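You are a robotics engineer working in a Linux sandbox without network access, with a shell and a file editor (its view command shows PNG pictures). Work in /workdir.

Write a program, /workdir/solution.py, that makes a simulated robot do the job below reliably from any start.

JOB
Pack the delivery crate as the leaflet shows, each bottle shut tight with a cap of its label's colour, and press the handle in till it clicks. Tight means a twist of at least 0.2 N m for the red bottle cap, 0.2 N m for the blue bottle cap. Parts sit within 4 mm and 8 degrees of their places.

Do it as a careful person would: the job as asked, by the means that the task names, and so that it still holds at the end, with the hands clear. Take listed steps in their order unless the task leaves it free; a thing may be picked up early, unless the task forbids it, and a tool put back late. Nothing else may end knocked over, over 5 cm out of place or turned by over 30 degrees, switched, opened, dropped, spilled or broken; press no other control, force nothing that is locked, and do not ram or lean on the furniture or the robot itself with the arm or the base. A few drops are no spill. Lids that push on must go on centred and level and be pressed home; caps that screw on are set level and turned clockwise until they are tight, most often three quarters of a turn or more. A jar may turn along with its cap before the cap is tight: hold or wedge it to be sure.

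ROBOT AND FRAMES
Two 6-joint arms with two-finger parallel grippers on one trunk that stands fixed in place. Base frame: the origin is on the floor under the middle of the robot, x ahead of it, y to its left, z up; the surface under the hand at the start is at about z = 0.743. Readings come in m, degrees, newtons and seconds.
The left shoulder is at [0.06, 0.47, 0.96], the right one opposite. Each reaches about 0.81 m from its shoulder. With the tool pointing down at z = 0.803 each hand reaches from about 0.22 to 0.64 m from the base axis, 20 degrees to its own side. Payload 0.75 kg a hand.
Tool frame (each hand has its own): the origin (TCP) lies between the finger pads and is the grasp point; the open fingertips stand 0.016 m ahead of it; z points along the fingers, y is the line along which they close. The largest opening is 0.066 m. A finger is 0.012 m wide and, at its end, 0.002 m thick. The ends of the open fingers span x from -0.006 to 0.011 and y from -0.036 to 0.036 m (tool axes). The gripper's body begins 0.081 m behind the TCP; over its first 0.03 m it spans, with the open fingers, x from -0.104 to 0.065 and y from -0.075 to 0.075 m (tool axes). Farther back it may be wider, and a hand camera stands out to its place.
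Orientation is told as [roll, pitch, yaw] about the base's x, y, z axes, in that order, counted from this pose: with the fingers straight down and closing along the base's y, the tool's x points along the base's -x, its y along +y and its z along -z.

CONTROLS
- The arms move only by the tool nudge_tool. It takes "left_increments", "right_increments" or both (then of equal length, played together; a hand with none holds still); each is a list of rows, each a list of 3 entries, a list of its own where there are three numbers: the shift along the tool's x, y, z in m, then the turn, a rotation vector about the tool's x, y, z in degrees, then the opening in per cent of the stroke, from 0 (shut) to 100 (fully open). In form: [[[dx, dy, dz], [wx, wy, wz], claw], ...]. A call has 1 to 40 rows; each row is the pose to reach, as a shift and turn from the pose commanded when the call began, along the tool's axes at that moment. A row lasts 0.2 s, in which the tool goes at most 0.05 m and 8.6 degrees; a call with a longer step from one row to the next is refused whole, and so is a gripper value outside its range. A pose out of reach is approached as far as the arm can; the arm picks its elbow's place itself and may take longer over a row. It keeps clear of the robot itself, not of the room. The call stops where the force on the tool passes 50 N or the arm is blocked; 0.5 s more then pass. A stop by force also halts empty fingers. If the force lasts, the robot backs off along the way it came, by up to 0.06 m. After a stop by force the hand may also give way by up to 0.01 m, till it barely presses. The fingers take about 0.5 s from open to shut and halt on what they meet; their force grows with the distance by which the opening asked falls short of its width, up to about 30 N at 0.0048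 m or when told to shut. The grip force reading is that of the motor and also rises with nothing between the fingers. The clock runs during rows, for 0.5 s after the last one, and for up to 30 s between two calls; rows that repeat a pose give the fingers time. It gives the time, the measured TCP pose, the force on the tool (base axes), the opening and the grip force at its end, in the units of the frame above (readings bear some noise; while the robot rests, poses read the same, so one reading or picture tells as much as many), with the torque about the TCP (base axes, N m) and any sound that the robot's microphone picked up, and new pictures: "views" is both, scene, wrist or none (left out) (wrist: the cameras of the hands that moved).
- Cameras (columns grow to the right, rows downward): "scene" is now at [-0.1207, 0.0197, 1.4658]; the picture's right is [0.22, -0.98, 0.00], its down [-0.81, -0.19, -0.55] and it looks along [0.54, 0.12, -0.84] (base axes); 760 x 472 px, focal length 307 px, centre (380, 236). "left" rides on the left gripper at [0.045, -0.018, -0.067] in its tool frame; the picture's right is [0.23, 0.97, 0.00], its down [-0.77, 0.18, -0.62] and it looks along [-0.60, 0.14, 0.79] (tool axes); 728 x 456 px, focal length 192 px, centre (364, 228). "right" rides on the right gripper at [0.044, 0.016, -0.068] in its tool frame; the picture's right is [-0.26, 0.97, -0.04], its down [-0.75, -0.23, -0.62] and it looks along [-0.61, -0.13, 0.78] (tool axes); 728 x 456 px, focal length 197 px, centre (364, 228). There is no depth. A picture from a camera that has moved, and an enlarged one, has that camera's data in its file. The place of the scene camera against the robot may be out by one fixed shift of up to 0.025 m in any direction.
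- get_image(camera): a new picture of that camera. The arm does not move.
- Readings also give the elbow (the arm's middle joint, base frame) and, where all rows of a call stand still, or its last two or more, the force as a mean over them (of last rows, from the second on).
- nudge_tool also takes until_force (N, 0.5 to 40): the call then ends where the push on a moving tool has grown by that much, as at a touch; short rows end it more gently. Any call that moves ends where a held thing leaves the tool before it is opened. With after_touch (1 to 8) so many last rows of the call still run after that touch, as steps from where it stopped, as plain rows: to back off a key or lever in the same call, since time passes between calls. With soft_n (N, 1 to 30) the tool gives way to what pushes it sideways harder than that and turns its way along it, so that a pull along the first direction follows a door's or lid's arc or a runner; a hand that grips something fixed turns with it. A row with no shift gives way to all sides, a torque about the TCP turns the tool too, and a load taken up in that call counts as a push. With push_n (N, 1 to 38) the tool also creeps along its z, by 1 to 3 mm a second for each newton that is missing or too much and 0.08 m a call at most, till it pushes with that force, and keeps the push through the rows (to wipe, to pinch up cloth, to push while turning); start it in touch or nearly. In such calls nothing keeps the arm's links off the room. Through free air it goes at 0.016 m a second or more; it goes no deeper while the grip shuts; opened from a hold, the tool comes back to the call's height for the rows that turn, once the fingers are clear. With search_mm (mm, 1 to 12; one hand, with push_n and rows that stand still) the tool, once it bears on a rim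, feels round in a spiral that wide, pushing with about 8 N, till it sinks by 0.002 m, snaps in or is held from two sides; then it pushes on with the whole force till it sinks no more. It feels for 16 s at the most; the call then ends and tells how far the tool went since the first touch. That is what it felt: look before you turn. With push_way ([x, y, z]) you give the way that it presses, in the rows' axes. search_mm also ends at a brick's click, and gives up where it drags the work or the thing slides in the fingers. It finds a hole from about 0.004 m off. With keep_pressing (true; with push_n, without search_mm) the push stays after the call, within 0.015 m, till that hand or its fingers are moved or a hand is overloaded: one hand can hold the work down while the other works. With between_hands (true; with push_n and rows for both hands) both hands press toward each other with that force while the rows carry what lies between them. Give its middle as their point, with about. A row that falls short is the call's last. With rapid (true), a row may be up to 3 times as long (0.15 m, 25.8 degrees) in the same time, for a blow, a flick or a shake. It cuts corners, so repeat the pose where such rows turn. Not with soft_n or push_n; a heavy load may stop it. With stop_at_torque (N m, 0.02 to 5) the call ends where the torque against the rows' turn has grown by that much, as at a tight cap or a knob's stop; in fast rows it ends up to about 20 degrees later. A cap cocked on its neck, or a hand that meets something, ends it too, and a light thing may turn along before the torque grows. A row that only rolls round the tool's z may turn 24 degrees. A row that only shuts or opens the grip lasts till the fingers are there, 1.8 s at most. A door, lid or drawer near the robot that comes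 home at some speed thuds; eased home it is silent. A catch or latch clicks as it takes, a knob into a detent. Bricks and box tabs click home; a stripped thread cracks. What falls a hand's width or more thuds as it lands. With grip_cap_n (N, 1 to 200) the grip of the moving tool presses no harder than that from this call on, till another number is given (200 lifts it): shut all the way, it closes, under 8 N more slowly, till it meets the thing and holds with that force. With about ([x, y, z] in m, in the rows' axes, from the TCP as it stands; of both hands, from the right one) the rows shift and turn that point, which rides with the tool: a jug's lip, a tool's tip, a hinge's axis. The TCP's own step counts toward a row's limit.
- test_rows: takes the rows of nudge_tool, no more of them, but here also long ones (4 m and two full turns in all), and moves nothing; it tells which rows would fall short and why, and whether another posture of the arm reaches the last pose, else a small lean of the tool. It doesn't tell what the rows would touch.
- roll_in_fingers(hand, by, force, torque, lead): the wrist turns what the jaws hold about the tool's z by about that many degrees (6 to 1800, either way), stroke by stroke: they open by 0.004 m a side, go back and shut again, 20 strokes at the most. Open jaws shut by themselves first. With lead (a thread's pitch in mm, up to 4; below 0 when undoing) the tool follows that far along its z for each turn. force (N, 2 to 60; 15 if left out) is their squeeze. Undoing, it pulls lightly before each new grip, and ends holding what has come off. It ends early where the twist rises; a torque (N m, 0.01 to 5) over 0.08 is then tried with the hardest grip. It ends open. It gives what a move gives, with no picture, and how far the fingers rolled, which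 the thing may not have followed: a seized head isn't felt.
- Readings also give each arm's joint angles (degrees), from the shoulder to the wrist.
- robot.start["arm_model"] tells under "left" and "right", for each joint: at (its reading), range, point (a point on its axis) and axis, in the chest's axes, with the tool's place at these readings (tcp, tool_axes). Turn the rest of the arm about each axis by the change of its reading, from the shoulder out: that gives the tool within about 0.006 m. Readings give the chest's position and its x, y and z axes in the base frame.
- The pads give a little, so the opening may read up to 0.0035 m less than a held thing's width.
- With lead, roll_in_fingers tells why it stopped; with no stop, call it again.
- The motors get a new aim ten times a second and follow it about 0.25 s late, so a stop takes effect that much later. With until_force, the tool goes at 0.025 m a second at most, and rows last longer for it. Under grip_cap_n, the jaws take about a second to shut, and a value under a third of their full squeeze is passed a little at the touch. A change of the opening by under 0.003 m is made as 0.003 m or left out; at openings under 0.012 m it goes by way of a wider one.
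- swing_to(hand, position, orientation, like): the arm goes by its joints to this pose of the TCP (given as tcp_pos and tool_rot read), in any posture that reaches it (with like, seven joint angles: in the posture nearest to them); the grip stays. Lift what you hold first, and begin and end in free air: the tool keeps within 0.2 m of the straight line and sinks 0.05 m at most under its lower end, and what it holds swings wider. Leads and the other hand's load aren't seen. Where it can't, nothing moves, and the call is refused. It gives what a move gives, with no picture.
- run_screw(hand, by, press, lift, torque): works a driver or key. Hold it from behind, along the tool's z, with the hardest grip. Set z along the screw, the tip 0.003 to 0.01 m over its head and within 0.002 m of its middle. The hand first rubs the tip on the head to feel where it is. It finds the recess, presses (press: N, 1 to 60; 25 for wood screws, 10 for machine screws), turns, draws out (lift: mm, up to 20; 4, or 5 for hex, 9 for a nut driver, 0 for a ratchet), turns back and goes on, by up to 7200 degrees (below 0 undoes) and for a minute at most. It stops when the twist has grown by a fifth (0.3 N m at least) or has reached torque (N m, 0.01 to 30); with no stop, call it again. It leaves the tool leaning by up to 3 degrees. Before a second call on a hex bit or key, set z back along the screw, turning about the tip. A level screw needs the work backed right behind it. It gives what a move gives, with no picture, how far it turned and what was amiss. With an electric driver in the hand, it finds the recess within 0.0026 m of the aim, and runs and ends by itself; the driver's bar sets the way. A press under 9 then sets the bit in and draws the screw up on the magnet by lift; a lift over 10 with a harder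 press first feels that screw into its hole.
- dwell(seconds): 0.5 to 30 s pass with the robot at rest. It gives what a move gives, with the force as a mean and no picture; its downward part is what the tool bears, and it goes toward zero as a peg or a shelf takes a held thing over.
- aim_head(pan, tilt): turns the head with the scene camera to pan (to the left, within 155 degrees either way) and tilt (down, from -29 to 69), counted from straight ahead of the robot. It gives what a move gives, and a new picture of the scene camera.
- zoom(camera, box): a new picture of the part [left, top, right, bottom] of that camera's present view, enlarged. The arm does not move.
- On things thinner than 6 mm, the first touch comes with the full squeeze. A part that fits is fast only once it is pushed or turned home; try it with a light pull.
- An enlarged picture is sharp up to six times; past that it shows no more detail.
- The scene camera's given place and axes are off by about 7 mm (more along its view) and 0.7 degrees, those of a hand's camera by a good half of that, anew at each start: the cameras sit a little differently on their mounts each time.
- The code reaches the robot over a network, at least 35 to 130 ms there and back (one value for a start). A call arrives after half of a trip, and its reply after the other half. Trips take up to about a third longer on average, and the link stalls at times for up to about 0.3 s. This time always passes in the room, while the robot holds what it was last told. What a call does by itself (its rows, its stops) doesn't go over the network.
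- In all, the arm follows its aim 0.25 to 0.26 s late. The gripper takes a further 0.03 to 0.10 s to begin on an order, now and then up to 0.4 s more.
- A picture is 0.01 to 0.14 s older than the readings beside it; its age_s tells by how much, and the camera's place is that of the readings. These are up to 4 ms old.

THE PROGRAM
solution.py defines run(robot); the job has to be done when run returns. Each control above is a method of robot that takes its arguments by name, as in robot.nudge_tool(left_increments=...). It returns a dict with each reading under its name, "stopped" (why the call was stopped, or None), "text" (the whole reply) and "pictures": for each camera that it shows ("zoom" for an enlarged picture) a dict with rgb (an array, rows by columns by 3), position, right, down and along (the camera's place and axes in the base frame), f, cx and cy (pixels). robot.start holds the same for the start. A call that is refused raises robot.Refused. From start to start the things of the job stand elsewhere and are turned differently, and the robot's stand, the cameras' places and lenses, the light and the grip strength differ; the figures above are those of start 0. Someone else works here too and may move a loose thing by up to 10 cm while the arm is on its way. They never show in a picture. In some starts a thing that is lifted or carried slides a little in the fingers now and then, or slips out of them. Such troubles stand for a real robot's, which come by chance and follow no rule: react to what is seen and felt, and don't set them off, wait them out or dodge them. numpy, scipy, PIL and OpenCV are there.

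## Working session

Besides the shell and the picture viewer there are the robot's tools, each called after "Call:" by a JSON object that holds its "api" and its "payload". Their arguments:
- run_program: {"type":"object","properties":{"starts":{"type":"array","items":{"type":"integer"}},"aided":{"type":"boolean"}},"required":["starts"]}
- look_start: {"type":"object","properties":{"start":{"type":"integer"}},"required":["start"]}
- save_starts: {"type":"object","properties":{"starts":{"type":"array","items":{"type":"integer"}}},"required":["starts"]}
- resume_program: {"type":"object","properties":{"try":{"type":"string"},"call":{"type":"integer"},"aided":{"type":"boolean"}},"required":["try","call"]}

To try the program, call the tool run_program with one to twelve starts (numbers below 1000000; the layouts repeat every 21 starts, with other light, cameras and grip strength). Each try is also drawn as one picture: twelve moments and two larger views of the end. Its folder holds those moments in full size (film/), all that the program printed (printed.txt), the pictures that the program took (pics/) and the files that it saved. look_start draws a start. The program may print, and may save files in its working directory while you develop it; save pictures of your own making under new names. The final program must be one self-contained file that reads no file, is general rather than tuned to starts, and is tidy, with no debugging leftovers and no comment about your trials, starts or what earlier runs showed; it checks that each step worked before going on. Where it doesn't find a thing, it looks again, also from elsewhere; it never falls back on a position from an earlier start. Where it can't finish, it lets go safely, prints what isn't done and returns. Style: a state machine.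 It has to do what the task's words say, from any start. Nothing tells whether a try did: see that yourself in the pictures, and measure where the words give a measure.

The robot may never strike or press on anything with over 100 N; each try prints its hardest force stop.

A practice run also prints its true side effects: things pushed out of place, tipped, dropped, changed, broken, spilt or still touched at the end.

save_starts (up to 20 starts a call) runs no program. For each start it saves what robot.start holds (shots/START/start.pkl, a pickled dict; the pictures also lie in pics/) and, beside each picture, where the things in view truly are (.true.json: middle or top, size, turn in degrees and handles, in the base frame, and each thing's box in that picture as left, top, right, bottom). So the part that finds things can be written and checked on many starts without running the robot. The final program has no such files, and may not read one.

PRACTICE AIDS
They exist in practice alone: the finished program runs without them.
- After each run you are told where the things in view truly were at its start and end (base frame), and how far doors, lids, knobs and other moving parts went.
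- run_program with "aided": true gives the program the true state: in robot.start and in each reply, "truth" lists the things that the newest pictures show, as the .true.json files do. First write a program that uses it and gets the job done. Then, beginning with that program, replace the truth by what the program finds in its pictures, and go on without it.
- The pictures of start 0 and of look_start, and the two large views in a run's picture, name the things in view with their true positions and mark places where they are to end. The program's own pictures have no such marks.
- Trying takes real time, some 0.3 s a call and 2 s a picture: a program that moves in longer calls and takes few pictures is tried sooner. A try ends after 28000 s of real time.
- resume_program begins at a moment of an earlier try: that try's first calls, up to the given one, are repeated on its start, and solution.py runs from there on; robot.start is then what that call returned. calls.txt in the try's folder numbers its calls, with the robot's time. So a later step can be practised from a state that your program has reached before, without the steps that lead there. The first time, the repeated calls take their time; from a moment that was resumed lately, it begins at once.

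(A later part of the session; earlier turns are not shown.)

```bash
cd /workdir && sed -n 1,260p src/vision.py
```

```text
# ---------------------------------------------------------------- frames and pictures

class Frame:
    """A pose T in its parent's frame (in the base frame if it has no parent)."""

    def __init__(self, T, parent=None):
        self.T, self.parent = T, parent

    @property
    def pose(self):
        return self.T if self.parent is None else self.parent.pose @ self.T

    def put(self, T, parent=None):
        """Set the pose in the base frame, and ride on parent from now on."""
        self.T, self.parent = (T if parent is None else inverse(parent.pose) @ T), parent

    def rides_on(self, frame):
        return self is frame or (self.parent is not None and self.parent.rides_on(frame))


class Body(Frame):
    def __init__(self, shape, T, parent=None, scale=1.0):
        super().__init__(T, parent)
        self.shape, self.scale = shape, scale

    def point(self, local):
        return apply(self.pose, np.asarray(local) * self.scale)

    @property
    def middle(self):
        return self.point(self.shape.middle)

    @property
    def radius(self):
        return self.shape.radius * self.scale

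    @property
    def skin(self):
        return self.point(self.shape.skin)

    def distance(self, points, far=0.03):
        """How far each point lies outside of the body, at least; no more than far is told."""
        shape, local = self.shape, apply(inverse(self.pose), points) / self.scale
        near = np.all((local > shape.low - far) & (local < shape.high + far), axis=1)
        result = np.full(len(local), far)
        if near.any():
            heights = np.maximum.reduceat(shape.normals @ local[near].T - shape.offsets[:, None], shape.first_faces)
            result[near] = np.minimum(far, self.scale * heights.min(0))
        return result

    def gap(self, other, far=0.03):
        if norm(self.middle - other.middle) > self.radius + other.radius + far:
            return far
        return min(self.distance(other.skin, far).min(), other.distance(self.skin, far).min())

    def overlaps(self, other):
        return self.gap(other) < -2 * MM or any(a.distance(b.point(b.shape.core)).min() < 0 for a, b in ((self, other), (other, self)))


# Each colour is a stretch between two points (log red/green, log blue/green), from shade to full light.
HUES = {GREEN: ((-0.14, -0.16), (-0.22, -0.20)), WOOD: ((0.12, -0.27), (0.28, -0.40)),
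        RED: ((0.62, -0.05), (1.50, 0.0)), BLUE: ((-0.30, 0.36), (-0.65, 0.80)),
        CYAN: ((-0.36, 0.08), (-0.75, 0.14)), BROWN: ((0.30, -0.21), (0.46, -0.30)),
        GREY: ((0.0, 0.05), (0.02, -0.05)), YELLOW: ((0.05, -0.70), (0.35, -1.40))}


def colour_table():
    grid = np.stack(np.meshgrid(*[np.linspace(-2, 2, 201)] * 2, indexing="ij"), axis=-1)
    gaps = []
    for a, b in np.array([HUES[c] for c in range(len(HUES))]):
        along = np.clip((grid - a) @ (b - a) / ((b - a) @ (b - a)), 0, 1)
        gaps.append(np.linalg.norm(grid - a - along[..., None] * (b - a), axis=-1))
    weights = np.exp((np.min(gaps, axis=0) - np.array(gaps)) / 0.04)
    shares = weights / weights.sum(0)
    shares[WOOD] += 0.6 * shares[BROWN]
    return np.concatenate([shares, 1 - shares[[GREEN]], 0 * shares[:2]]).astype(np.float32)


COLOUR_TABLE = colour_table()


def chroma(rgb):
    logs = np.log(rgb + 5.0)
    return logs[..., 0] - logs[..., 1], logs[..., 2] - logs[..., 1]


def camera_pose(data):
    axes = np.c_[data["right"], data["down"], data["along"]]
    return pose(data["position"], Rotation.from_matrix(axes).as_matrix())


class Picture:
    """A picture taken from the frame eye, with the robot's parts where they were at the time."""

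    def __init__(self, data, eye, gains, robot_parts):
        self.eye, self.robot_parts, self.f = eye, robot_parts, data["f"]
        self.centre = np.array([data["cx"], data["cy"]]) - 0.5
        self.rgb = cv2.GaussianBlur(data["rgb"].astype(np.float32) * np.float32(gains), (0, 0), 0.7)
        self.size = np.array(self.rgb.shape[1::-1])
        self.level = float(np.percentile(self.rgb[::8, ::8, 1], 85))
        self.maps = {}

    def colour_cast(self, table):
        """The gains that give the table its usual green."""
        points = np.array(list(itertools.product(np.linspace(0.25, 0.7, 30), np.linspace(-0.5, 0.5, 60), [table])))
        eye = self.eye.pose[:3, 3]
        pixels, depth = self.project(points)
        rgb = self.sample(pixels[self.contains(pixels) & (depth > 0) & (cast(eye, points - eye, self.robot_parts)[1] < 0)])
        hues = np.stack(chroma(rgb[rgb[:, 1] > 0.4 * self.level]), axis=1)
        peak = np.median(hues, axis=0)
        for share in (70, 50, 50):
            gaps = np.linalg.norm(hues - peak, axis=1)
            peak = np.median(hues[gaps <= np.percentile(gaps, share)], axis=0)
        red, blue = np.mean(HUES[GREEN], axis=0) - peak
        return np.exp([red, 0, blue])

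    def project(self, points):
        local = apply(inverse(self.eye.pose), points)
        depth = local[..., 2]
        return self.centre + self.f * local[..., :2] / np.maximum(depth, 1e-3)[..., None], depth

    def rays(self, pixels):
        """Directions whose length along the camera's axis is one."""
        flat = (np.asarray(pixels, float) - self.centre) / self.f
        return np.concatenate([flat, np.ones(flat.shape[:-1] + (1,))], axis=-1) @ self.eye.pose[:3, :3].T

    def on_level(self, pixels, z):
        eye, rays = self.eye.pose[:3, 3], self.rays(pixels)
        return eye + rays * ((z - eye[2]) / np.minimum(rays[..., 2], -1e-3))[..., None]

    def contains(self, pixels, margin=3):
        return np.all((pixels > margin) & (pixels < self.size - 1 - margin), axis=-1)

    def may_show(self, body):
        pixels, depth = self.project(body.point(body.shape.corners))
        return depth.max() > 0 and np.all(pixels.max(0) > 0) and np.all(pixels.min(0) < self.size)

    def sample(self, pixels):
        flat = np.asarray(pixels, np.float32).reshape(-1, 2)
        rows = np.resize(flat, (len(flat) // 1024 + 1, 1024, 2))
        values = cv2.remap(self.rgb, rows, None, cv2.INTER_LINEAR, borderMode=cv2.BORDER_REPLICATE)
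        return values.reshape(-1, 3)[:len(flat)].reshape(np.shape(pixels)[:-1] + (3,))

    def likeness(self, rgb, colour):
        """From 0 to 1, how much these values look like that colour (one, or one for each)."""
        a, b = (np.clip((c + 2) * 50 + 0.5, 0, 200).astype(int) for c in chroma(rgb))
        share = COLOUR_TABLE[colour, a, b]
        light = rgb.max(-1) / self.level
        black = np.maximum(share * np.clip((0.8 - light) / 0.25, 0, 1), np.clip((0.4 - light) / 0.15, 0, 1))
        return np.where(colour == BLACK, black, share)

    def mask(self, colour):
        return cv2.blur(self.likeness(self.rgb, colour).astype(np.float32), (3, 3)) > 0.45

    def cells(self, pixels):
        return tuple(np.clip(pixels[..., k] + 0.5, 0, self.size[k] - 1).astype(int) for k in (1, 0))

    def outside_of(self, colour, pixels):
        """How many pixels these lie outside of that colour's patches; below zero inside."""
        if colour not in self.maps:
            inside = self.mask(colour).astype(np.uint8)
            outer, inner = (cv2.distanceTransform(m, cv2.DIST_L2, 3) for m in (1 - inside, inside))
            self.maps[colour] = np.clip(np.round(outer - inner), -120, 120).astype(np.int8)
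        return self.maps[colour][self.cells(pixels)].astype(np.float32)

    def off_edge(self, pixels, normals):
        """How many pixels these lie from an edge that faces their way."""
        if "edges" not in self.maps:
            grey = np.sqrt(self.rgb.max(-1) / self.level) * 400
            du, dv = (cv2.Sobel(grey, cv2.CV_32F, *order) for order in ((1, 0), (0, 1)))
            edges, facing = cv2.Canny(du.astype(np.int16), dv.astype(np.int16), 50, 110) > 0, np.arctan2(dv, du)
            gaps = [cv2.distanceTransform(np.uint8(~edges | (abs(wrap(facing - k * math.pi / 8, math.pi)) > 0.4)), cv2.DIST_L2, 3)
                    for k in range(8)]
            self.maps["edges"] = np.minimum(gaps, 120).astype(np.uint8)
        facing = np.round(np.arctan2(normals[:, 1], normals[:, 0]) * 8 / math.pi).astype(int) % 8
        return self.maps["edges"][(facing, *self.cells(pixels))].astype(np.float32)

    def patches(self, colour, scene):
        """The pixels of each patch of that colour which the scene's bodies do not account for."""
        mask = self.mask(colour)[::2, ::2]
        pixels = np.argwhere(mask)[:, ::-1] * 2
        taken = np.zeros_like(mask)
        taken[mask] = np.isin(cast(self.eye.pose[:3, 3], self.rays(pixels), scene)[2], (colour, BROWN, OPAQUE))
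        left = mask & ~ndimage.binary_dilation(taken, iterations=2)
        labels, count = ndimage.label(ndimage.binary_dilation(left))
        return [np.argwhere((labels == k) & left)[:, ::-1] * 2 for k in np.flatnonzero(np.bincount(labels[left]) > 12)]


def cast(eye, rays, bodies):
    """What each ray meets first: how far (in ray lengths), which body, its colour and normal there."""
    count = len(rays)
    depth, owner = np.full(count, np.inf), np.full(count, -1)
    colour, normal = np.full(count, GREEN), np.tile(Z, (count, 1))
    ways = unit(rays)
    bodies = bodies if count else []

    def passing(offset, radius, directions):
        if norm(offset) <= radius:
            return np.arange(len(directions))
        return np.flatnonzero(directions @ offset > math.sqrt(offset @ offset - radius ** 2))

    for index, body in enumerate(bodies):
        near = passing(body.middle - eye, body.shape.radius * body.scale, ways)
        if not len(near):
            continue
        T = body.pose
        origin = (eye - T[:3, 3]) @ T[:3, :3] / body.scale
        local, local_ways = rays[near] @ T[:3, :3] / body.scale, ways[near] @ T[:3, :3]
        for solid in body.shape.solids:
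            some = passing(solid.middle - origin, solid.radius, local_ways)
            if solid.colour == CLEAR or not len(some):
                continue
            slope = local[some] @ solid.normals.T + 1e-12
            reach = (solid.offsets - solid.normals @ origin) / slope
            entries = np.where(slope < 0, reach, -np.inf)
            entry = entries.max(1)
            rows = near[some]
            hit = (entry > 0) & (entry < np.where(slope > 0, reach, np.inf).min(1)) & (entry < depth[rows])
            rows = rows[hit]
            depth[rows], owner[rows], colour[rows] = entry[hit], index, solid.colour
            normal[rows] = solid.normals[entries[hit].argmax(1)] @ T[:3, :3].T
    return depth, owner, colour, normal


# ---------------------------------------------------------------- fitting shapes to edges

class Outline:
    """The points on a body's edges that a picture should show, with what lies on either side."""

    def __init__(self, body, picture, others, most=500):
        self.body, self.picture = body, picture
        bodies = [body] + [b for b in others + picture.robot_parts if b is not body]
        eye, axes = picture.eye.pose[:3, 3], body.pose[:3, :3]
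        trace = body.shape.trace[:None if picture.may_show(body) else 0]
        points = body.point(trace[:, 0])
        way, n1, n2 = (trace[:, k] @ axes.T for k in (1, 2, 3))
        seen1, seen2 = (((eye - points) * n).sum(1) > 0 for n in (n1, n2))
        pixels, depth = picture.project(points)
        sharp = (n1 * n2).sum(1) < 0.85
        rows = np.flatnonzero(((seen1 != seen2) | (sharp & seen1)) & (depth > 0.02) & picture.contains(pixels))
        rows = rows[np.unique(np.round(pixels[rows] / 2.5), axis=0, return_index=True)[1]]
        points, pixels, depth = points[rows], pixels[rows], depth[rows]
        along = unit(picture.project(points + way[rows] * 1e-4)[0] - pixels)
        across = np.stack([along[:, 1], -along[:, 0]], axis=1)
        probes = np.concatenate([pixels - 1.3 * across, pixels + 1.3 * across, pixels])
        far, owner, colour, normal = (v.reshape((3, len(rows)) + v.shape[1:]) for v in cast(eye, picture.rays(probes), bodies))
        own = body.shape.trace_colour[rows]
        fits = (owner[:2] == 0) & (colour[:2] == own)
        gap = np.where(fits, np.abs(np.minimum(far[:2], 9) - depth), 99)
        inner, each = gap.argmin(0), np.arange(len(rows))
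        outer = 1 - inner
        beyond = colour[outer, each]
        rise = normal[inner, each, 2] - normal[outer, each, 2]
        bent = (normal[0] * normal[1]).sum(1) < 0.85
        keep = (fits.any(0) & (far[2] > depth - 0.7 * MM) & (beyond != OPAQUE)
                & ((beyond != own) | (bent & (own != BLACK)))
                & ((owner[outer, each] == 0) | (far[outer, each] > depth - 1.5 * MM)))
        keep = np.flatnonzero(keep)
```

```bash
cd /workdir && sed -n 260,500p src/vision.py
```

```text
        keep = np.flatnonzero(keep)
        self.length = len(keep)
        keep = keep[np.linspace(0, len(keep) - 1, min(most, len(keep))).astype(int)]
        self.local, self.colour = trace[rows[keep], 0], own[keep]
        self.outward = (across * np.where(inner == 0, 1, -1)[:, None])[keep]
        self.border = (beyond != own)[keep]
        self.brighter = np.where(np.abs(rise) > 0.6, np.sign(rise), 0)[keep]

    def match(self, reach):
        """For each point the likeliest edge within reach pixels: how far out it lies, and how sure it is."""
        picture = self.picture
        pixels = picture.project(self.body.point(self.local))[0]
        steps = np.arange(-math.ceil(reach) - 3, math.ceil(reach) + 4)
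        line = pixels[:, None] + steps[:, None] * self.outward[:, None]
        along = self.outward[:, None, ::-1] * (1, -1)
        profile = sum(picture.sample(line + k * along) for k in (-1.5, 0, 1.5)) / 3
        change = (profile[:, 2:] - profile[:, :-2]) / np.sqrt((profile[:, 1:-1].max(-1, keepdims=True) + 15) * picture.level)
        slope = np.linalg.norm(change, axis=-1)
        before, here, after = slope[:, 1:-3], slope[:, 2:-2], slope[:, 3:-1]
        like = picture.likeness(profile, self.colour[:, None])
        inside, outside = np.maximum(like[:, 1:-5], like[:, :-6]), np.minimum(like[:, 5:-1], like[:, 6:])
        right_way = change.sum(-1)[:, 2:-2] * self.brighter[:, None] <= 0
        sure = np.where(self.border[:, None], inside * np.maximum(1 - outside, 0.25), inside * right_way)
        sure = sure * np.clip((here - 0.025) / 0.06, 0, 1) * ((here >= before) & (here > after))
        best = (sure * here ** 0.3 / (1 + (steps[3:-3] / reach) ** 2)).argmax(1)
        a, b, c, sure = (v[np.arange(len(best)), best] for v in (before, here, after, sure))
        return steps[3:-3][best] + 0.5 * (a - c) / np.minimum(a - 2 * b + c, -1e-6) * (sure > 0), sure

    def nearness(self, points, blur):
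        """For sets of trial places of the points: from 0 to 1, how well they follow the picture's edges."""
        picture = self.picture
        pixels = picture.project(points)[0]
        miss = picture.off_edge(pixels, self.outward)
        for colour in set(self.colour):
            rows = (self.colour == colour) & self.border
            buried = -picture.outside_of(colour, pixels[:, rows] + 1.5 * self.outward[rows])
            miss[:, rows] = np.clip(buried, 0, 2 * miss[:, rows] + 1.5)
            rows = self.colour == colour
            miss[:, rows] += np.maximum(0, picture.outside_of(colour, pixels[:, rows] - 1.5 * self.outward[rows]))
        return np.where(picture.contains(pixels, 0), blur / (blur + miss), 0.3).mean(-1)

    def agreement(self, slack=0.6 * MM):
        """The share of the outline that the picture bears out."""
        if not len(self.local):
            return 0.0
        depth = self.picture.project(self.body.point(self.local))[1]
        tolerance = 1.0 + slack * self.picture.f / depth
        offset, sure = self.match(float(np.median(tolerance)) + 0.5)
        weight = np.where(self.border, 1.0, 0.5)
        return float(weight @ ((np.abs(offset) < tolerance) & (sure > 0.2)) / weight.sum())


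class Unknown:
    """A frame that a fit may move. The columns of spread are the steps (base axes, about pivot) of one sigma."""

    def __init__(self, frame, spread, pivot=None):
        spread = np.asarray(spread, float)
        spread = np.diag(spread)[:, spread > 0] if spread.ndim == 1 else spread.copy()
        if pivot is not None:
            spread[:3] += np.cross(spread[3:].T, frame.pose[:3, 3] - pivot).T
        self.frame, self.start = frame, frame.T
        self.spread = self.outer_axes().T @ spread
        self.value = np.zeros(spread.shape[1])

    def outer_axes(self):
        parent = self.frame.parent
        return np.eye(6) if parent is None else np.kron(np.eye(2), parent.pose[:3, :3])

    def set(self, value):
        self.value = value
        self.frame.T = nudged(self.start, self.spread @ value)

    def effect(self, outline, points, pull):
        sign = int(outline.body.rides_on(self.frame)) - int(outline.picture.eye.rides_on(self.frame))
        if not sign:
            return np.zeros((len(points), len(self.value)))
        return sign * np.c_[pull, np.cross(points - self.frame.pose[:3, 3], pull)] @ self.outer_axes() @ self.spread


class UnknownScale:
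    """The common size of some bodies."""

    def __init__(self, bodies, spread):
        self.bodies, self.spread, self.start, self.value = bodies, spread, bodies[0].scale, np.zeros(1)

    def set(self, value):
        self.value = value
        for body in self.bodies:
            body.scale = self.start * math.exp(self.spread * value[0])

    def effect(self, outline, points, pull):
        growth = ((points - outline.body.pose[:3, 3]) * pull).sum(1, keepdims=True)
        return growth * self.spread * (outline.body in self.bodies)


class UnknownLinkage:
    """The errors of an arm, seen from its hand's frames at some joint angles."""

    def __init__(self, linkage, postures):
        self.linkage, self.postures, self.value = linkage, postures, linkage.errors / linkage.SPREAD
        self.slopes = {hand: np.transpose([step_to(linkage.tool(q), linkage.tool(q, linkage.errors + 0.01 * e)) * 100
                                           for e in np.diag(linkage.SPREAD)]) for hand, q in postures}

    def set(self, value):
        self.value, self.linkage.errors = value, value * self.linkage.SPREAD
        for hand, q in self.postures:
            hand.T = self.linkage.tool(q)

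    def effect(self, outline, points, pull):
        hand = outline.picture.eye.parent
        if hand not in self.slopes:
            return np.zeros((len(points), len(self.value)))
        return -np.c_[pull, np.cross(points - hand.T[:3, 3], pull)] @ self.slopes[hand]

    def follow_hands(self):
        """Take the errors that explain best where the hands' frames stand now."""
        weight = 1 / loose(4 * MM, 0.5 * DEG)
        J = np.vstack([self.slopes[hand] * weight[:, None] for hand, _ in self.postures])
        miss = np.concatenate([step_to(self.linkage.tool(q), hand.T) * weight for hand, q in self.postures])
        self.set(self.value + np.linalg.solve(J.T @ J + np.eye(len(self.value)), J.T @ miss - self.value))


def loose(shift, turn):
    return np.array([shift] * 3 + [turn] * 3)


def sliding(shift, turn, rise=0.0):
    return np.array([shift, shift, rise, 0, 0, turn])


def fit(pictures, bodies, unknowns, scene, reaches=(6, 4, 2.5, 1.5, 1), most=400):
    """Move the unknowns till the bodies' edges lie on the pictures' edges, seeking reaches mm around.

    Gives the covariance of the unknowns' values."""
    ends = np.cumsum([len(u.value) for u in unknowns])
    normal = np.eye(ends[-1])
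    for reach in reaches:
        matches = []
        for picture, body in itertools.product(pictures, bodies):
            outline = Outline(body, picture, scene, most)
            if len(outline.local) < 8:
                continue
            pixels, depth = picture.project(body.point(outline.local))
            fineness = picture.f / np.median(depth) * MM
            radius = float(np.clip(reach * max(fineness, picture.f / 200), 2, 30))
            offset, sure = outline.match(radius)
            sure = sure * np.where(outline.border, 1.0, 0.6 if reach < 3 else 0.15)
            sure *= min(1.0, 60 / len(sure)) / (0.5 ** 2 + (0.3 * fineness) ** 2)
            matches.append((outline, pixels + offset[:, None] * outline.outward, sure, radius))
        for tighten in (1.0, 0.6, 0.4, 0.3):
            values = np.concatenate([u.value for u in unknowns])
            normal, right = np.eye(len(values)), -values
            for outline, targets, sure, radius in matches:
                picture = outline.picture
                points = outline.body.point(outline.local)
                pixels, depth = picture.project(points)
                miss = ((targets - pixels) * outline.outward).sum(1)
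                inward = -((pixels - picture.centre) * outline.outward).sum(1)
                pull = np.c_[outline.outward * picture.f, inward] / depth[:, None] @ picture.eye.pose[:3, :3].T
                J = np.hstack([u.effect(outline, points, pull) for u in unknowns])
                weight = sure / (1 + (miss / max(0.8, radius * tighten)) ** 2) ** 2 / max(1.0, reach / 2) ** 2
                normal += J.T @ (J * weight[:, None])
                right += J.T @ (miss * weight)
            values = values + np.linalg.solve(normal, right)
            for unknown, value in zip(unknowns, np.split(values, ends[:-1])):
                unknown.set(value)
    return np.linalg.inv(normal)


def seek(frame, spread, pictures, bodies, scene, count=1200, pivot=None):
    """Move a frame to where the bodies follow the pictures' edges best, trying steps of about that spread."""
    outlines = [Outline(body, picture, scene, 60) for picture in pictures for body in bodies]
    outlines = [o for o in outlines if o.length > 5]
    weights = np.sqrt([o.length for o in outlines])
    random, best = np.random.default_rng(0), np.zeros((1, 6))
    pivot = frame.pose[:3, 3] if pivot is None else pivot
    spread = np.diag(spread) if np.ndim(spread) == 1 else spread
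    for width, blur in ((1.0, 8), (0.5, 5), (0.25, 3), (0.12, 2), (0.06, 2)):
        values = np.vstack([best, best[random.integers(len(best), size=count)] + width * random.normal(size=(count, 6))])
        steps = values @ spread.T
        turns, shifts = Rotation.from_rotvec(steps[:, 3:]).as_matrix(), steps[:, None, :3]
        score = -0.002 * (values ** 2 * spread.any(0)).sum(1)
        if frame in bodies:
            core = (frame.point(frame.shape.core) - pivot) @ turns.transpose(0, 2, 1) + shifts + pivot
            for other in scene:
                if other is not frame and STAND not in (other.shape, frame.shape):
                    score -= other.distance(core.reshape(-1, 3), 3 * MM).reshape(len(core), -1).min(1) < 2 * MM
        for outline, weight in zip(outlines, weights):
            points = outline.body.point(outline.local) - pivot
            points = points @ turns.transpose(0, 2, 1) + shifts if outline.body.rides_on(frame) else (points - shifts) @ turns
            score += outline.nearness(points + pivot, blur) * weight / weights.sum()
        best = values[np.argsort(-score)[:round(20 * width ** 0.5)]]
    frame.put(nudged(pose(pivot), spread @ best[0]) @ shifted(frame.pose, -pivot), frame.parent)
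    return score.max()


def support(body, pictures, scene):
    """The share of a body's outline that the pictures bear out, and how many of its points they should show."""
    outlines = [Outline(body, picture, scene, 200) for picture in pictures]
    length = sum(o.length for o in outlines)
    return sum(o.agreement() * o.length for o in outlines) / max(1, length), length


def sharpest(pictures, point, count=4):
    """The pictures that show a point best."""
    def worth(picture):
        eye, (pixel, depth) = picture.eye.pose[:3, 3], picture.project(point)
        shown = depth > 0 and picture.contains(pixel) and cast(eye, (point - eye)[None], picture.robot_parts)[0][0] > 1
        return shown * picture.f / norm(point - eye)

    return [picture for picture in sorted(pictures, key=worth)[-count:] if worth(picture)]


def hunt(shape, rest, scale, table, view, pictures, scene):
    """Where a thing of that shape may rest on the table, going by the patches of a view: (support, body), the best first."""
    found, size = [], 2 * shape.radius * scale
    marked = shape.trace[shape.trace_colour == shape.colour, 0]
    mark = (marked.min(0) + marked.max(0)) / 2 * scale
    height = table.T[2, 3] + (rest @ mark)[2] - (shape.corners @ rest[2]).min() * scale + 4 * MM * (shape in DIVIDERS)
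    turns = 16 if rest[2, 2] < 0.5 else math.ceil(16 / (shape.symmetry or 16))
    for patch in view.patches(shape.colour, scene):
        spots = view.on_level(patch, height)
        spot, extent = (spots.min(0) + spots.max(0)) / 2, np.ptp(spots, axis=0).max()
        if not (0.12 * size < extent < 0.15 + 2 * size and 0.1 < spot[0] < 0.85 and -0.48 < spot[1] < 0.65):
            continue
        trials, witnesses = [], sharpest(pictures, spot)
        seekers = [view] + [p for p in witnesses if p.eye is not view.eye][-2:]
        for yaw in np.arange(turns) * math.pi / 8:
            turn = rot(Z * yaw) @ rest
            body = Body(shape, inverse(table.T) @ pose(spot - turn @ mark, turn), table, scale)
            spread = sliding(0.008 + 0.15 * extent, 9 * DEG * (turns > 1))
            trials.append((seek(body, spread, seekers, [body], scene, 400, spot), body))
        for score, body in sorted(trials, key=lambda trial: -trial[0])[:2]:
            if score > 0.4:
                spread = sliding(0.008, 4 * DEG * (turns > 1), 3 * MM * (shape in DIVIDERS))
                seek(body, spread, seekers, [body], scene, 200, body.middle)
                fit(witnesses, [body], [Unknown(body, spread, body.middle)], scene, (3, 2, 1), 150)
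                share, length = support(body, witnesses, scene)
                found.append((share * length / (length + 10), body))
    return sorted(found, key=lambda item: -item[0])
```

```bash
cd /workdir && cat src/arms.py src/workplace.py
```

```text
# ---------------------------------------------------------------- the robot

STROKE = 0.066
PAD = 8 * MM * Z
JOINT_GIVE = np.array([0, 0.16, 0.16, 0.3, 0.42, 0]) * DEG
JOINT_FRICTION = np.array([0.29, 0.2, 0.35, 0.09, 0.14, 0.16]) * DEG
LOAD_FRICTION = np.array([0, 0.075, 0, 0, 0, 0]) * DEG


class Setback(Exception):
    """A step did not go as planned."""


def line_between(A, B, stride, turn=5 * DEG):
    """Poses from A (left out) to B, no more than stride and turn apart."""
    step = step_to(A, B)
    count = math.ceil(max(norm(step[:3]) / stride, norm(step[3:]) / turn, 1))
    return [nudged(A, step * k / count) for k in range(1, count + 1)]


class Arm:
    """One arm: where its hand truly is, and moves that make up for the joints' give and friction."""

    def __init__(self, rig, side, start):
        self.rig, self.side = rig, side
        self.shoulder = np.add(start["chest position"], start["arm_model"][side]["point"][1])
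        self.linkage, self.trim = Linkage(self.shoulder), np.eye(4)
        self.load = self.commanded = None
        self.opening, self.bias = STROKE, np.zeros(6)
        self.mount = self.told_mount = inverse(self.pose_in(start)) @ camera_pose(start["pictures"][side])
        self.home = joints_for(self.shoulder, pose(self.shoulder + (0.21, 0, 0.12), TOOL_DOWN))
        self.read(start)

    def pose_in(self, reply):
        return tool_pose(reply[self.side + "_tcp_pos"], reply[self.side + "_tool_rot"])

    def read(self, reply):
        self.width = reply[self.side + "_grip_width"]
        self.force = np.array(reply[self.side + "_ft_force"])
        self.note_pose(self.pose_in(reply))

    def note_pose(self, reading):
        """New frames for the hand and its camera; earlier pictures keep the old ones."""
        self.q = joints_for(self.shoulder, reading)
        self.hand = Frame(self.tool(self.q))
        self.eye = Frame(self.mount, self.hand)
        if self.load:
            self.load.parent = self.hand

    def tool(self, q):
        return self.linkage.tool(q) @ self.trim

    def joints(self, T):
        return self.linkage.joints(T @ inverse(self.trim))

    def gripper(self, hand, width):
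        return ([Body(FINGERS[s], pose(Y * s * width / 2), hand) for s in (-1, 1)]
                + [Body(PALM, np.eye(4), hand), Body(LENS_HOUSING, self.mount, hand)])

    def limbs(self, q):
        _, axes, points = forward(self.shoulder + self.linkage.errors[6:9], q + self.linkage.errors[:6])
        ways = unit(points[2:4] - points[1:3])
        return [Body(LIMB, pose(joint, np.c_[np.cross(axes[1], way), axes[1], way])) for joint, way in zip(points[1:3], ways)]

    def parts(self):
        return self.gripper(self.hand, self.width) + self.limbs(self.q)

    def aim(self, q, ways=0):
        """The pose to command so that joints which move those ways come to rest at q."""
        T, axes, points = forward(self.shoulder, q)
        masses = ((1, 0.80, 0.3 * points[1] + 0.7 * points[2]), (2, 0.74, 0.38 * points[2] + 0.62 * points[3]),
                  (5, 0.75, points[3] + 0.095 * T[:3, 2]), (5, self.load.shape.mass if self.load else 0, T[:3, 3]))
        torque = sum(9.81 * mass * (np.cross(Z, place - points) * axes).sum(1) * (np.arange(6) <= last)
                     for last, mass, place in masses)
        friction = JOINT_FRICTION + LOAD_FRICTION * np.abs(torque)
        return forward(self.shoulder, q - JOINT_GIVE * torque + friction * ways + self.bias)[0]

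    def relax(self):
        """Command the pose where the arm is, so that it presses on nothing and its command is known."""
        aim = self.aim(self.q)
        self.rig.call("swing_to", hand=self.side, position=aim[:3, 3].tolist(), orientation=tool_angles(aim).tolist())
        self.commanded = aim

    def send(self, aims, **options):
        """Command these poses, a row each. Gives the last reply."""
        if self.commanded is None:
            self.relax()
        aims = [T for A, B in zip([self.commanded] + aims, aims) for T in line_between(A, B, 0.048, 8.3 * DEG)]
        for part in np.array_split(np.array(aims), math.ceil(len(aims) / 28)):
            steps = [step_to(np.eye(4), inverse(self.commanded) @ T) for T in part]
            claw = float(np.clip(100 * self.opening / STROKE, 0, 100))
            rows = [[step[:3].round(6).tolist(), (step[3:] / DEG).round(4).tolist(), claw] for step in steps]
            reply = self.rig.call("nudge_tool", **{self.side + "_increments": rows}, **options)
            self.commanded = None if reply["stopped"] else part[-1]
            if reply["stopped"]:
                break
        return reply

    def follow(self, path, **options):
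        """Go through these joint angles, a row each."""
        aims, ways, turning = [], np.zeros(6), self.q
        for q in path:
            moved = (np.abs(q - turning) > 0.06 * DEG) | ((q - turning) * ways > 0)
            ways, turning = np.where(moved, np.sign(q - turning), ways), np.where(moved, q, turning)
            aims.append(self.aim(q, ways))
        return self.send(aims, **options)

    def glide(self, *poses, speed=0.1, **options):
        """Move the hand along straight lines through these poses."""
        line = [T for A, B in zip((self.hand.T,) + poses, poses) for T in line_between(A, B, 0.2 * speed)]
        return self.follow([self.joints(T) for T in line], **options)

    def sweep(self, start, end, stride=0.035):
        """Joint angles from start (left out) to end, about a stride of the hand apart."""
        steps = [jacobian(self.shoulder, start + (end - start) * t) @ (end - start) for t in (0, 0.5, 1)]
        count = math.ceil(max(max(norm(step[:3]), 0.33 * norm(step[3:])) for step in steps) / stride + 1e-6)
        return [start + (end - start) * k / count for k in range(1, count + 1)]

    def set_jaws(self, opening, **options):
        self.opening = opening
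        if self.commanded is None:
            self.relax()
        return self.send([self.commanded] * 2, **options)


class Rig:
    """The robot: its two arms and three cameras."""

    def __init__(self, robot):
        self.robot = robot
        self.left, self.right = self.arms = [Arm(self, side, robot.start) for side in ("left", "right")]
        self.platform = Body(PLATFORM, np.eye(4))
        self.lenses = dict(robot.start["pictures"])
        self.head = Frame(camera_pose(self.lenses["scene"]))
        self.gains = dict.fromkeys(self.lenses, np.ones(3))

    def call(self, control, **arguments):
        try:
            reply = getattr(self.robot, control)(**arguments)
        except self.robot.Refused as refusal:
            raise Setback(f"{control} was refused: {refusal}") from refusal
        if "left_tcp_pos" in reply:
            for arm in self.arms:
                arm.read(reply)
        return reply

    def other(self, arm):
        return self.right if arm is self.left else self.left

    def parts(self):
        return self.left.parts() + self.right.parts() + [self.platform]

    def aim_head(self, pan, tilt):
        self.lenses["scene"] = self.call("aim_head", pan=pan, tilt=tilt)["pictures"]["scene"]
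        self.head = Frame(camera_pose(self.lenses["scene"]))

    def eye(self, arm):
        return arm.eye if arm else self.head

    def shoot(self, arm=None, box=None):
        """A new picture from an arm's camera, else the scene camera's; of a part of its view, if a box is given."""
        camera = arm.side if arm else "scene"
        if box is None:
            data = self.call("get_image", camera=camera)["pictures"][camera]
        else:
            data = self.call("zoom", camera=camera, box=[int(v) for v in box])["pictures"]["zoom"]
        if arm:
            arm.note_pose(camera_pose(data) @ inverse(arm.told_mount))
        return Picture(data, self.eye(arm), self.gains[camera], self.parts())

    def balance(self, arm, table):
        camera = arm.side if arm else "scene"
        self.gains[camera] = self.gains[camera] * self.shoot(arm).colour_cast(table)

    def box_around(self, points, arm=None, most=6.0):
        """The part of a camera's view that holds these points."""
        lens = self.lenses[arm.side if arm else "scene"]
        size, local = np.array(lens["rgb"].shape[1::-1]), apply(inverse(self.eye(arm).pose), points)
        pixels = np.clip(size / 2 + lens["f"] * local[:, :2] / np.maximum(local[:, 2:], 1e-3), 0, size)
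        half = size / 2 * np.clip((np.ptp(pixels, axis=0) / size).max(), 1 / most, 1)
        middle = np.clip((pixels.min(0) + pixels.max(0)) / 2, half, size - half)
        return np.r_[middle - half, middle + half]


# ---------------------------------------------------------------- the workplace

WORK_SPACE = np.array(list(itertools.product((0.19, 0.75), (-0.40, 0.55), (0.73, 0.88))))
# Where the left hand looks around (the right one mirrors it): x, y, z, heading and tilt.
LOOKOUTS = ((0.30, 0.42, 1.02, -35, 0), (0.44, 0.38, 1.00, -105, 0), (0.45, 0.14, 1.00, -140, 0),
            (0.40, 0.04, 1.02, -40, 35), (0.29, 0.06, 1.00, 55, 0), (0.24, 0.24, 1.00, -10, 12))
GROUND_GRID = np.stack(np.meshgrid(np.arange(0, 96), np.arange(-75, 76), indexing="ij"), axis=-1) * 0.01
UPRIGHT, ON_FACE, ON_SIDE = np.eye(3), rot(X * math.pi / 2), rot(Y * math.pi / 2)
LANDMARKS = {HANDLE: 1, ICE_PACK: 2, BOTTLE[BLUE]: 2, BOTTLE[RED]: 2, CAP[RED]: 2, CAP[BLUE]: 2}
KIT = {CRATE: 1, **LANDMARKS, LONG_DIVIDER: 1, SHORT_DIVIDER: 2, STAND: 1}


class Workplace:
    """What stands where on the table, as the cameras tell it."""

    def __init__(self, rig):
        self.rig, self.table, self.crate, self.things = rig, Frame(pose(Z * 0.74)), None, []

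    def overview(self):
        """The scene camera's picture of the whole work space, and its four quarters enlarged."""
        box = self.rig.box_around(WORK_SPACE)
        size = (box[2:] - box[:2]) * 0.54
        corners = itertools.product(*zip(box[:2], box[2:] - size))
        return self.rig.shoot(box=box), [self.rig.shoot(box=np.r_[corner, corner + size]) for corner in corners]

    def tour(self, arm):
        """Take the hand from lookout to lookout, with a picture from each."""
        side = np.sign(arm.shoulder[1])
        for x, y, z, heading, tilt in LOOKOUTS:
            T = pose((x, y * side, z), tool_axes(heading * side * DEG, tilt * DEG))
            arm.follow(arm.sweep(arm.q, joints_for(arm.shoulder, T)))
            yield self.rig.shoot(arm), arm.q
        arm.follow(arm.sweep(arm.q, arm.home))

    def survey(self):
        """Find everything, and learn how the cameras and arms truly stand."""
        rig = self.rig
        rig.aim_head(5, 50)
        for arm in [None] + rig.arms:
            rig.balance(arm, self.table.T[2, 3])
        overview, tiles = self.overview()
        self.learn(overview, tiles, {arm: list(self.tour(arm)) for arm in rig.arms})

    def learn(self, overview, tiles, tours):
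        self.find_crate(overview, tiles)
        for shape in LANDMARKS:
            self.find(shape, overview, tiles, least=0.6)
        views = self.calibrate(tiles, tours)
        self.things = [t for t in self.things if t is self.crate or support(t, sharpest(views, t.middle), self.things)[0] > 0.4]
        for view in [overview] + views:
            for shape in KIT:
                self.find(shape, view, tiles + views)
        for thing in [thing for thing in self.things if thing.shape in DIVIDERS]:
            self.things.remove(thing)
            self.find(thing.shape, overview, tiles + views, support(thing, sharpest(tiles + views, thing.middle), self.things)[0])
            self.things += [thing] * (KIT[thing.shape] - len(self.all_of(thing.shape)))
        self.map_ground([overview] + views)
        return views

    def find_crate(self, view, pictures):
        crates = [crate for _, crate in hunt(CRATE, UPRIGHT, 1.0, self.table, view, pictures, [])[:3]]
        for crate in crates:
            fit(pictures, [crate], [Unknown(crate, sliding(0.01, 6 * DEG)), UnknownScale([crate], 0.05)], [], (8, 6, 4, 3, 2, 1))
        crates = [crate for crate in crates if support(crate, pictures, [])[0] > 0.5]
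        if not crates:
            raise Setback("the crate is not in sight")
        self.crate = max(crates, key=lambda crate: support(crate, pictures, [])[0])
        self.things = [self.crate]

    def all_of(self, shape):
        return [thing for thing in self.things if thing.shape is shape]

    def find(self, shape, view, pictures, least=0.45):
        """Add the missing things of a shape that the view leads to."""
        rest = ON_FACE if shape is HANDLE else UPRIGHT
        while len(self.all_of(shape)) < KIT[shape]:
            found = hunt(shape, rest, self.crate.scale, self.table, view, pictures, self.things)
            found = [body for share, body in found if share > least and self.has_room(body)]
            if not found:
                return
            self.things.append(found[0])

    def has_room(self, body):
        return not any(body.overlaps(thing) for thing in self.things if {thing.shape, body.shape} - set(DIVIDERS) != {STAND})

    def locate_camera(self, arm, views):
        """Find the hand camera's place from the fingers, which alone stay sharp in a blend of its views."""
        blend = {**self.rig.lenses[arm.side], "rgb": np.mean([view.rgb / view.level for view in views], axis=0) * 130}
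        picture, fingers = Picture(blend, arm.eye, 1, []), arm.parts()[:2]
        seek(arm.eye, loose(3 * MM, 0), [picture], fingers, fingers)
        fit([picture], fingers, [Unknown(arm.eye, loose(4 * MM, 0.2 * DEG))], fingers, (4, 2, 1, 1))
        arm.mount = arm.eye.T
        for view in views:
            view.eye.T = arm.mount

    def agreement(self, picture):
        outlines = [Outline(thing, picture, self.things, 150) for thing in self.things]
        return sum(o.agreement() * o.length for o in outlines) / (sum(o.length for o in outlines) + 20)

    def align(self, view):
        """Move a view's hand till the things lie where the view shows them; tells whether they do."""
        hand, start = view.eye.parent, view.eye.parent.T
        for shift, count in ((0.012, 1200), (0.02, 4000)):
            hand.T = start
            seek(hand, loose(shift, 3 * DEG), [view], self.things, self.things, count, apply(start, -HAND * Z))
            fit([view], self.things, [Unknown(hand, loose(0.015, 3 * DEG))], self.things, (6, 4, 2, 1), 150)
            if self.agreement(view) > 0.5:
                return True
        return False

    def calibrate(self, tiles, tours):
        """Fit the arms' errors, the scene camera, the table and the things to all views at once."""
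        rig, views, linkages, offsets = self.rig, [], [], []
        for arm, tour in tours.items():
            self.locate_camera(arm, [view for view, _ in tour])
            tour = [(view, q) for view, q in tour if self.align(view)]
            if len(tour) < 3:
                raise Setback(f"the {arm.side} hand's views do not match the scene")
            views += [view for view, _ in tour]
            linkages.append(UnknownLinkage(arm.linkage, [(view.eye.parent, q) for view, q in tour]))
            offsets += [apply(arm.tool(q), -HAND * Z) - apply(view.eye.parent.T, -HAND * Z) for view, q in tour]
        for frame in [rig.head, self.table] + [view.eye.parent for view in views]:
            frame.T = shifted(frame.T, np.median(offsets, axis=0))
        for reaches in ((8, 6, 4), (3, 2, 1, 1)):
            unknowns = [Unknown(rig.head, loose(0.015, 1 * DEG)), Unknown(self.table, np.r_[0.01 * Z, 0, 0, 0]),
                        UnknownScale(self.things, 0.02)] + [Unknown(thing, sliding(5 * MM, 3 * DEG)) for thing in self.things]
            for linkage in linkages:
                linkage.follow_hands()
            fit(tiles + views, self.things, unknowns + linkages, self.things, reaches, 120)
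        for arm in rig.arms:
            arm.hand.T = arm.tool(arm.q)
        return views

    def map_ground(self, views):
        """Note how high the strange things reach: those that hide the table and are no part of the kit."""
        def sights(places, height):
            points = np.c_[places, np.full(len(places), self.table.T[2, 3] + height)]
            green, strange = np.zeros((2, len(points)), int)
            for view in views:
                eye, (pixels, depth) = view.eye.pose[:3, 3], view.project(points)
                rows = np.flatnonzero(view.contains(pixels) & (depth > 0.05) & (unit(points - eye)[:, 2] < -0.3))
                rows = rows[cast(eye, points[rows] - eye, self.things + view.robot_parts)[1] < 0]
                off_green = view.outside_of(GREEN, pixels[rows])
                green[rows] += off_green < -1
                strange[rows] += off_green > 1
            return green, strange

        places = GROUND_GRID.reshape(-1, 2)
        green, strange = sights(places, 0)
        self.top = ndimage.binary_fill_holes(ndimage.binary_opening(green.reshape(GROUND_GRID.shape[:2]) > 0))
        beyond_edge = self.top.cumsum(0).ravel() > 0
        covered = np.flatnonzero((strange > 4 * green) & (beyond_edge | (np.abs(places[:, 1]) > 0.58)))
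        heights = np.zeros(len(places))
        for height in np.arange(0.015, 0.3, 0.015):
            heights[covered] = height
            green, strange = sights(places[covered], height)
            covered = covered[strange > 6 * green]
        self.ground = ndimage.grey_opening(heights.reshape(self.top.shape), 3)

    def above_ground(self, points):
        cells = np.round((points[..., :2] - GROUND_GRID[0, 0]) / 0.01).astype(int).clip(0, np.array(self.ground.shape) - 1)
        return points[..., 2] - self.table.T[2, 3] - self.ground[cells[..., 0], cells[..., 1]]

    def clearance(self, movers, obstacles, far=0.02):
        """The least gap between some bodies and the obstacles or the ground."""
        gaps = [self.above_ground(mover.skin).min() for mover in movers]
        middles, radii = np.array([o.middle for o in obstacles]), np.array([o.radius for o in obstacles])
        for mover in movers if min(gaps) > 0 else ():
            near = np.linalg.norm(middles - mover.middle, axis=1) < radii + mover.radius + far
            gaps += [mover.gap(obstacle, far) for obstacle in itertools.compress(obstacles, near)]
        return min(gaps + [far])

    def obstacles(self, arm, *ignored):
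        things = [thing for thing in self.things if thing is not arm.load and thing not in ignored]
        return things + self.rig.other(arm).parts() + [self.rig.platform]

    def look(self, arm, *things):
        """Pictures from the hand's camera, and from the scene camera enlarged on these things."""
        points = np.vstack([thing.point(thing.shape.corners) + 0.02 * way for thing in things for way in (X, -X, Y, -Y)])
        return [self.rig.shoot(arm), self.rig.shoot(box=self.rig.box_around(points))]

    def correct(self, arm, pictures, freedoms, reaches=(4, 2, 1, 1)):
        """Fit the hand and some things, each with its spread, to the pictures; the things around them hold the hand's pose."""
        unknowns = [Unknown(arm.hand, loose(2 * MM, 0.3 * DEG))]
        for thing, spread in freedoms.items():
            if thing is arm.load:
                unknowns.append(Unknown(thing, np.kron(np.eye(2), arm.hand.T[:3, :3]) * spread, apply(arm.hand.T, PAD)))
            else:
                unknowns.append(Unknown(thing, spread, thing.middle))
        others = sorted(set(self.things) - set(freedoms), key=lambda thing: norm(thing.middle - arm.hand.T[:3, 3]))[:4]
        unknowns += [Unknown(thing, sliding(1 * MM, 1 * DEG)) for thing in others]
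        fit(pictures, list(freedoms) + others, unknowns, self.things, reaches, 250)
        arm.trim = inverse(arm.linkage.tool(arm.q)) @ arm.hand.T
```

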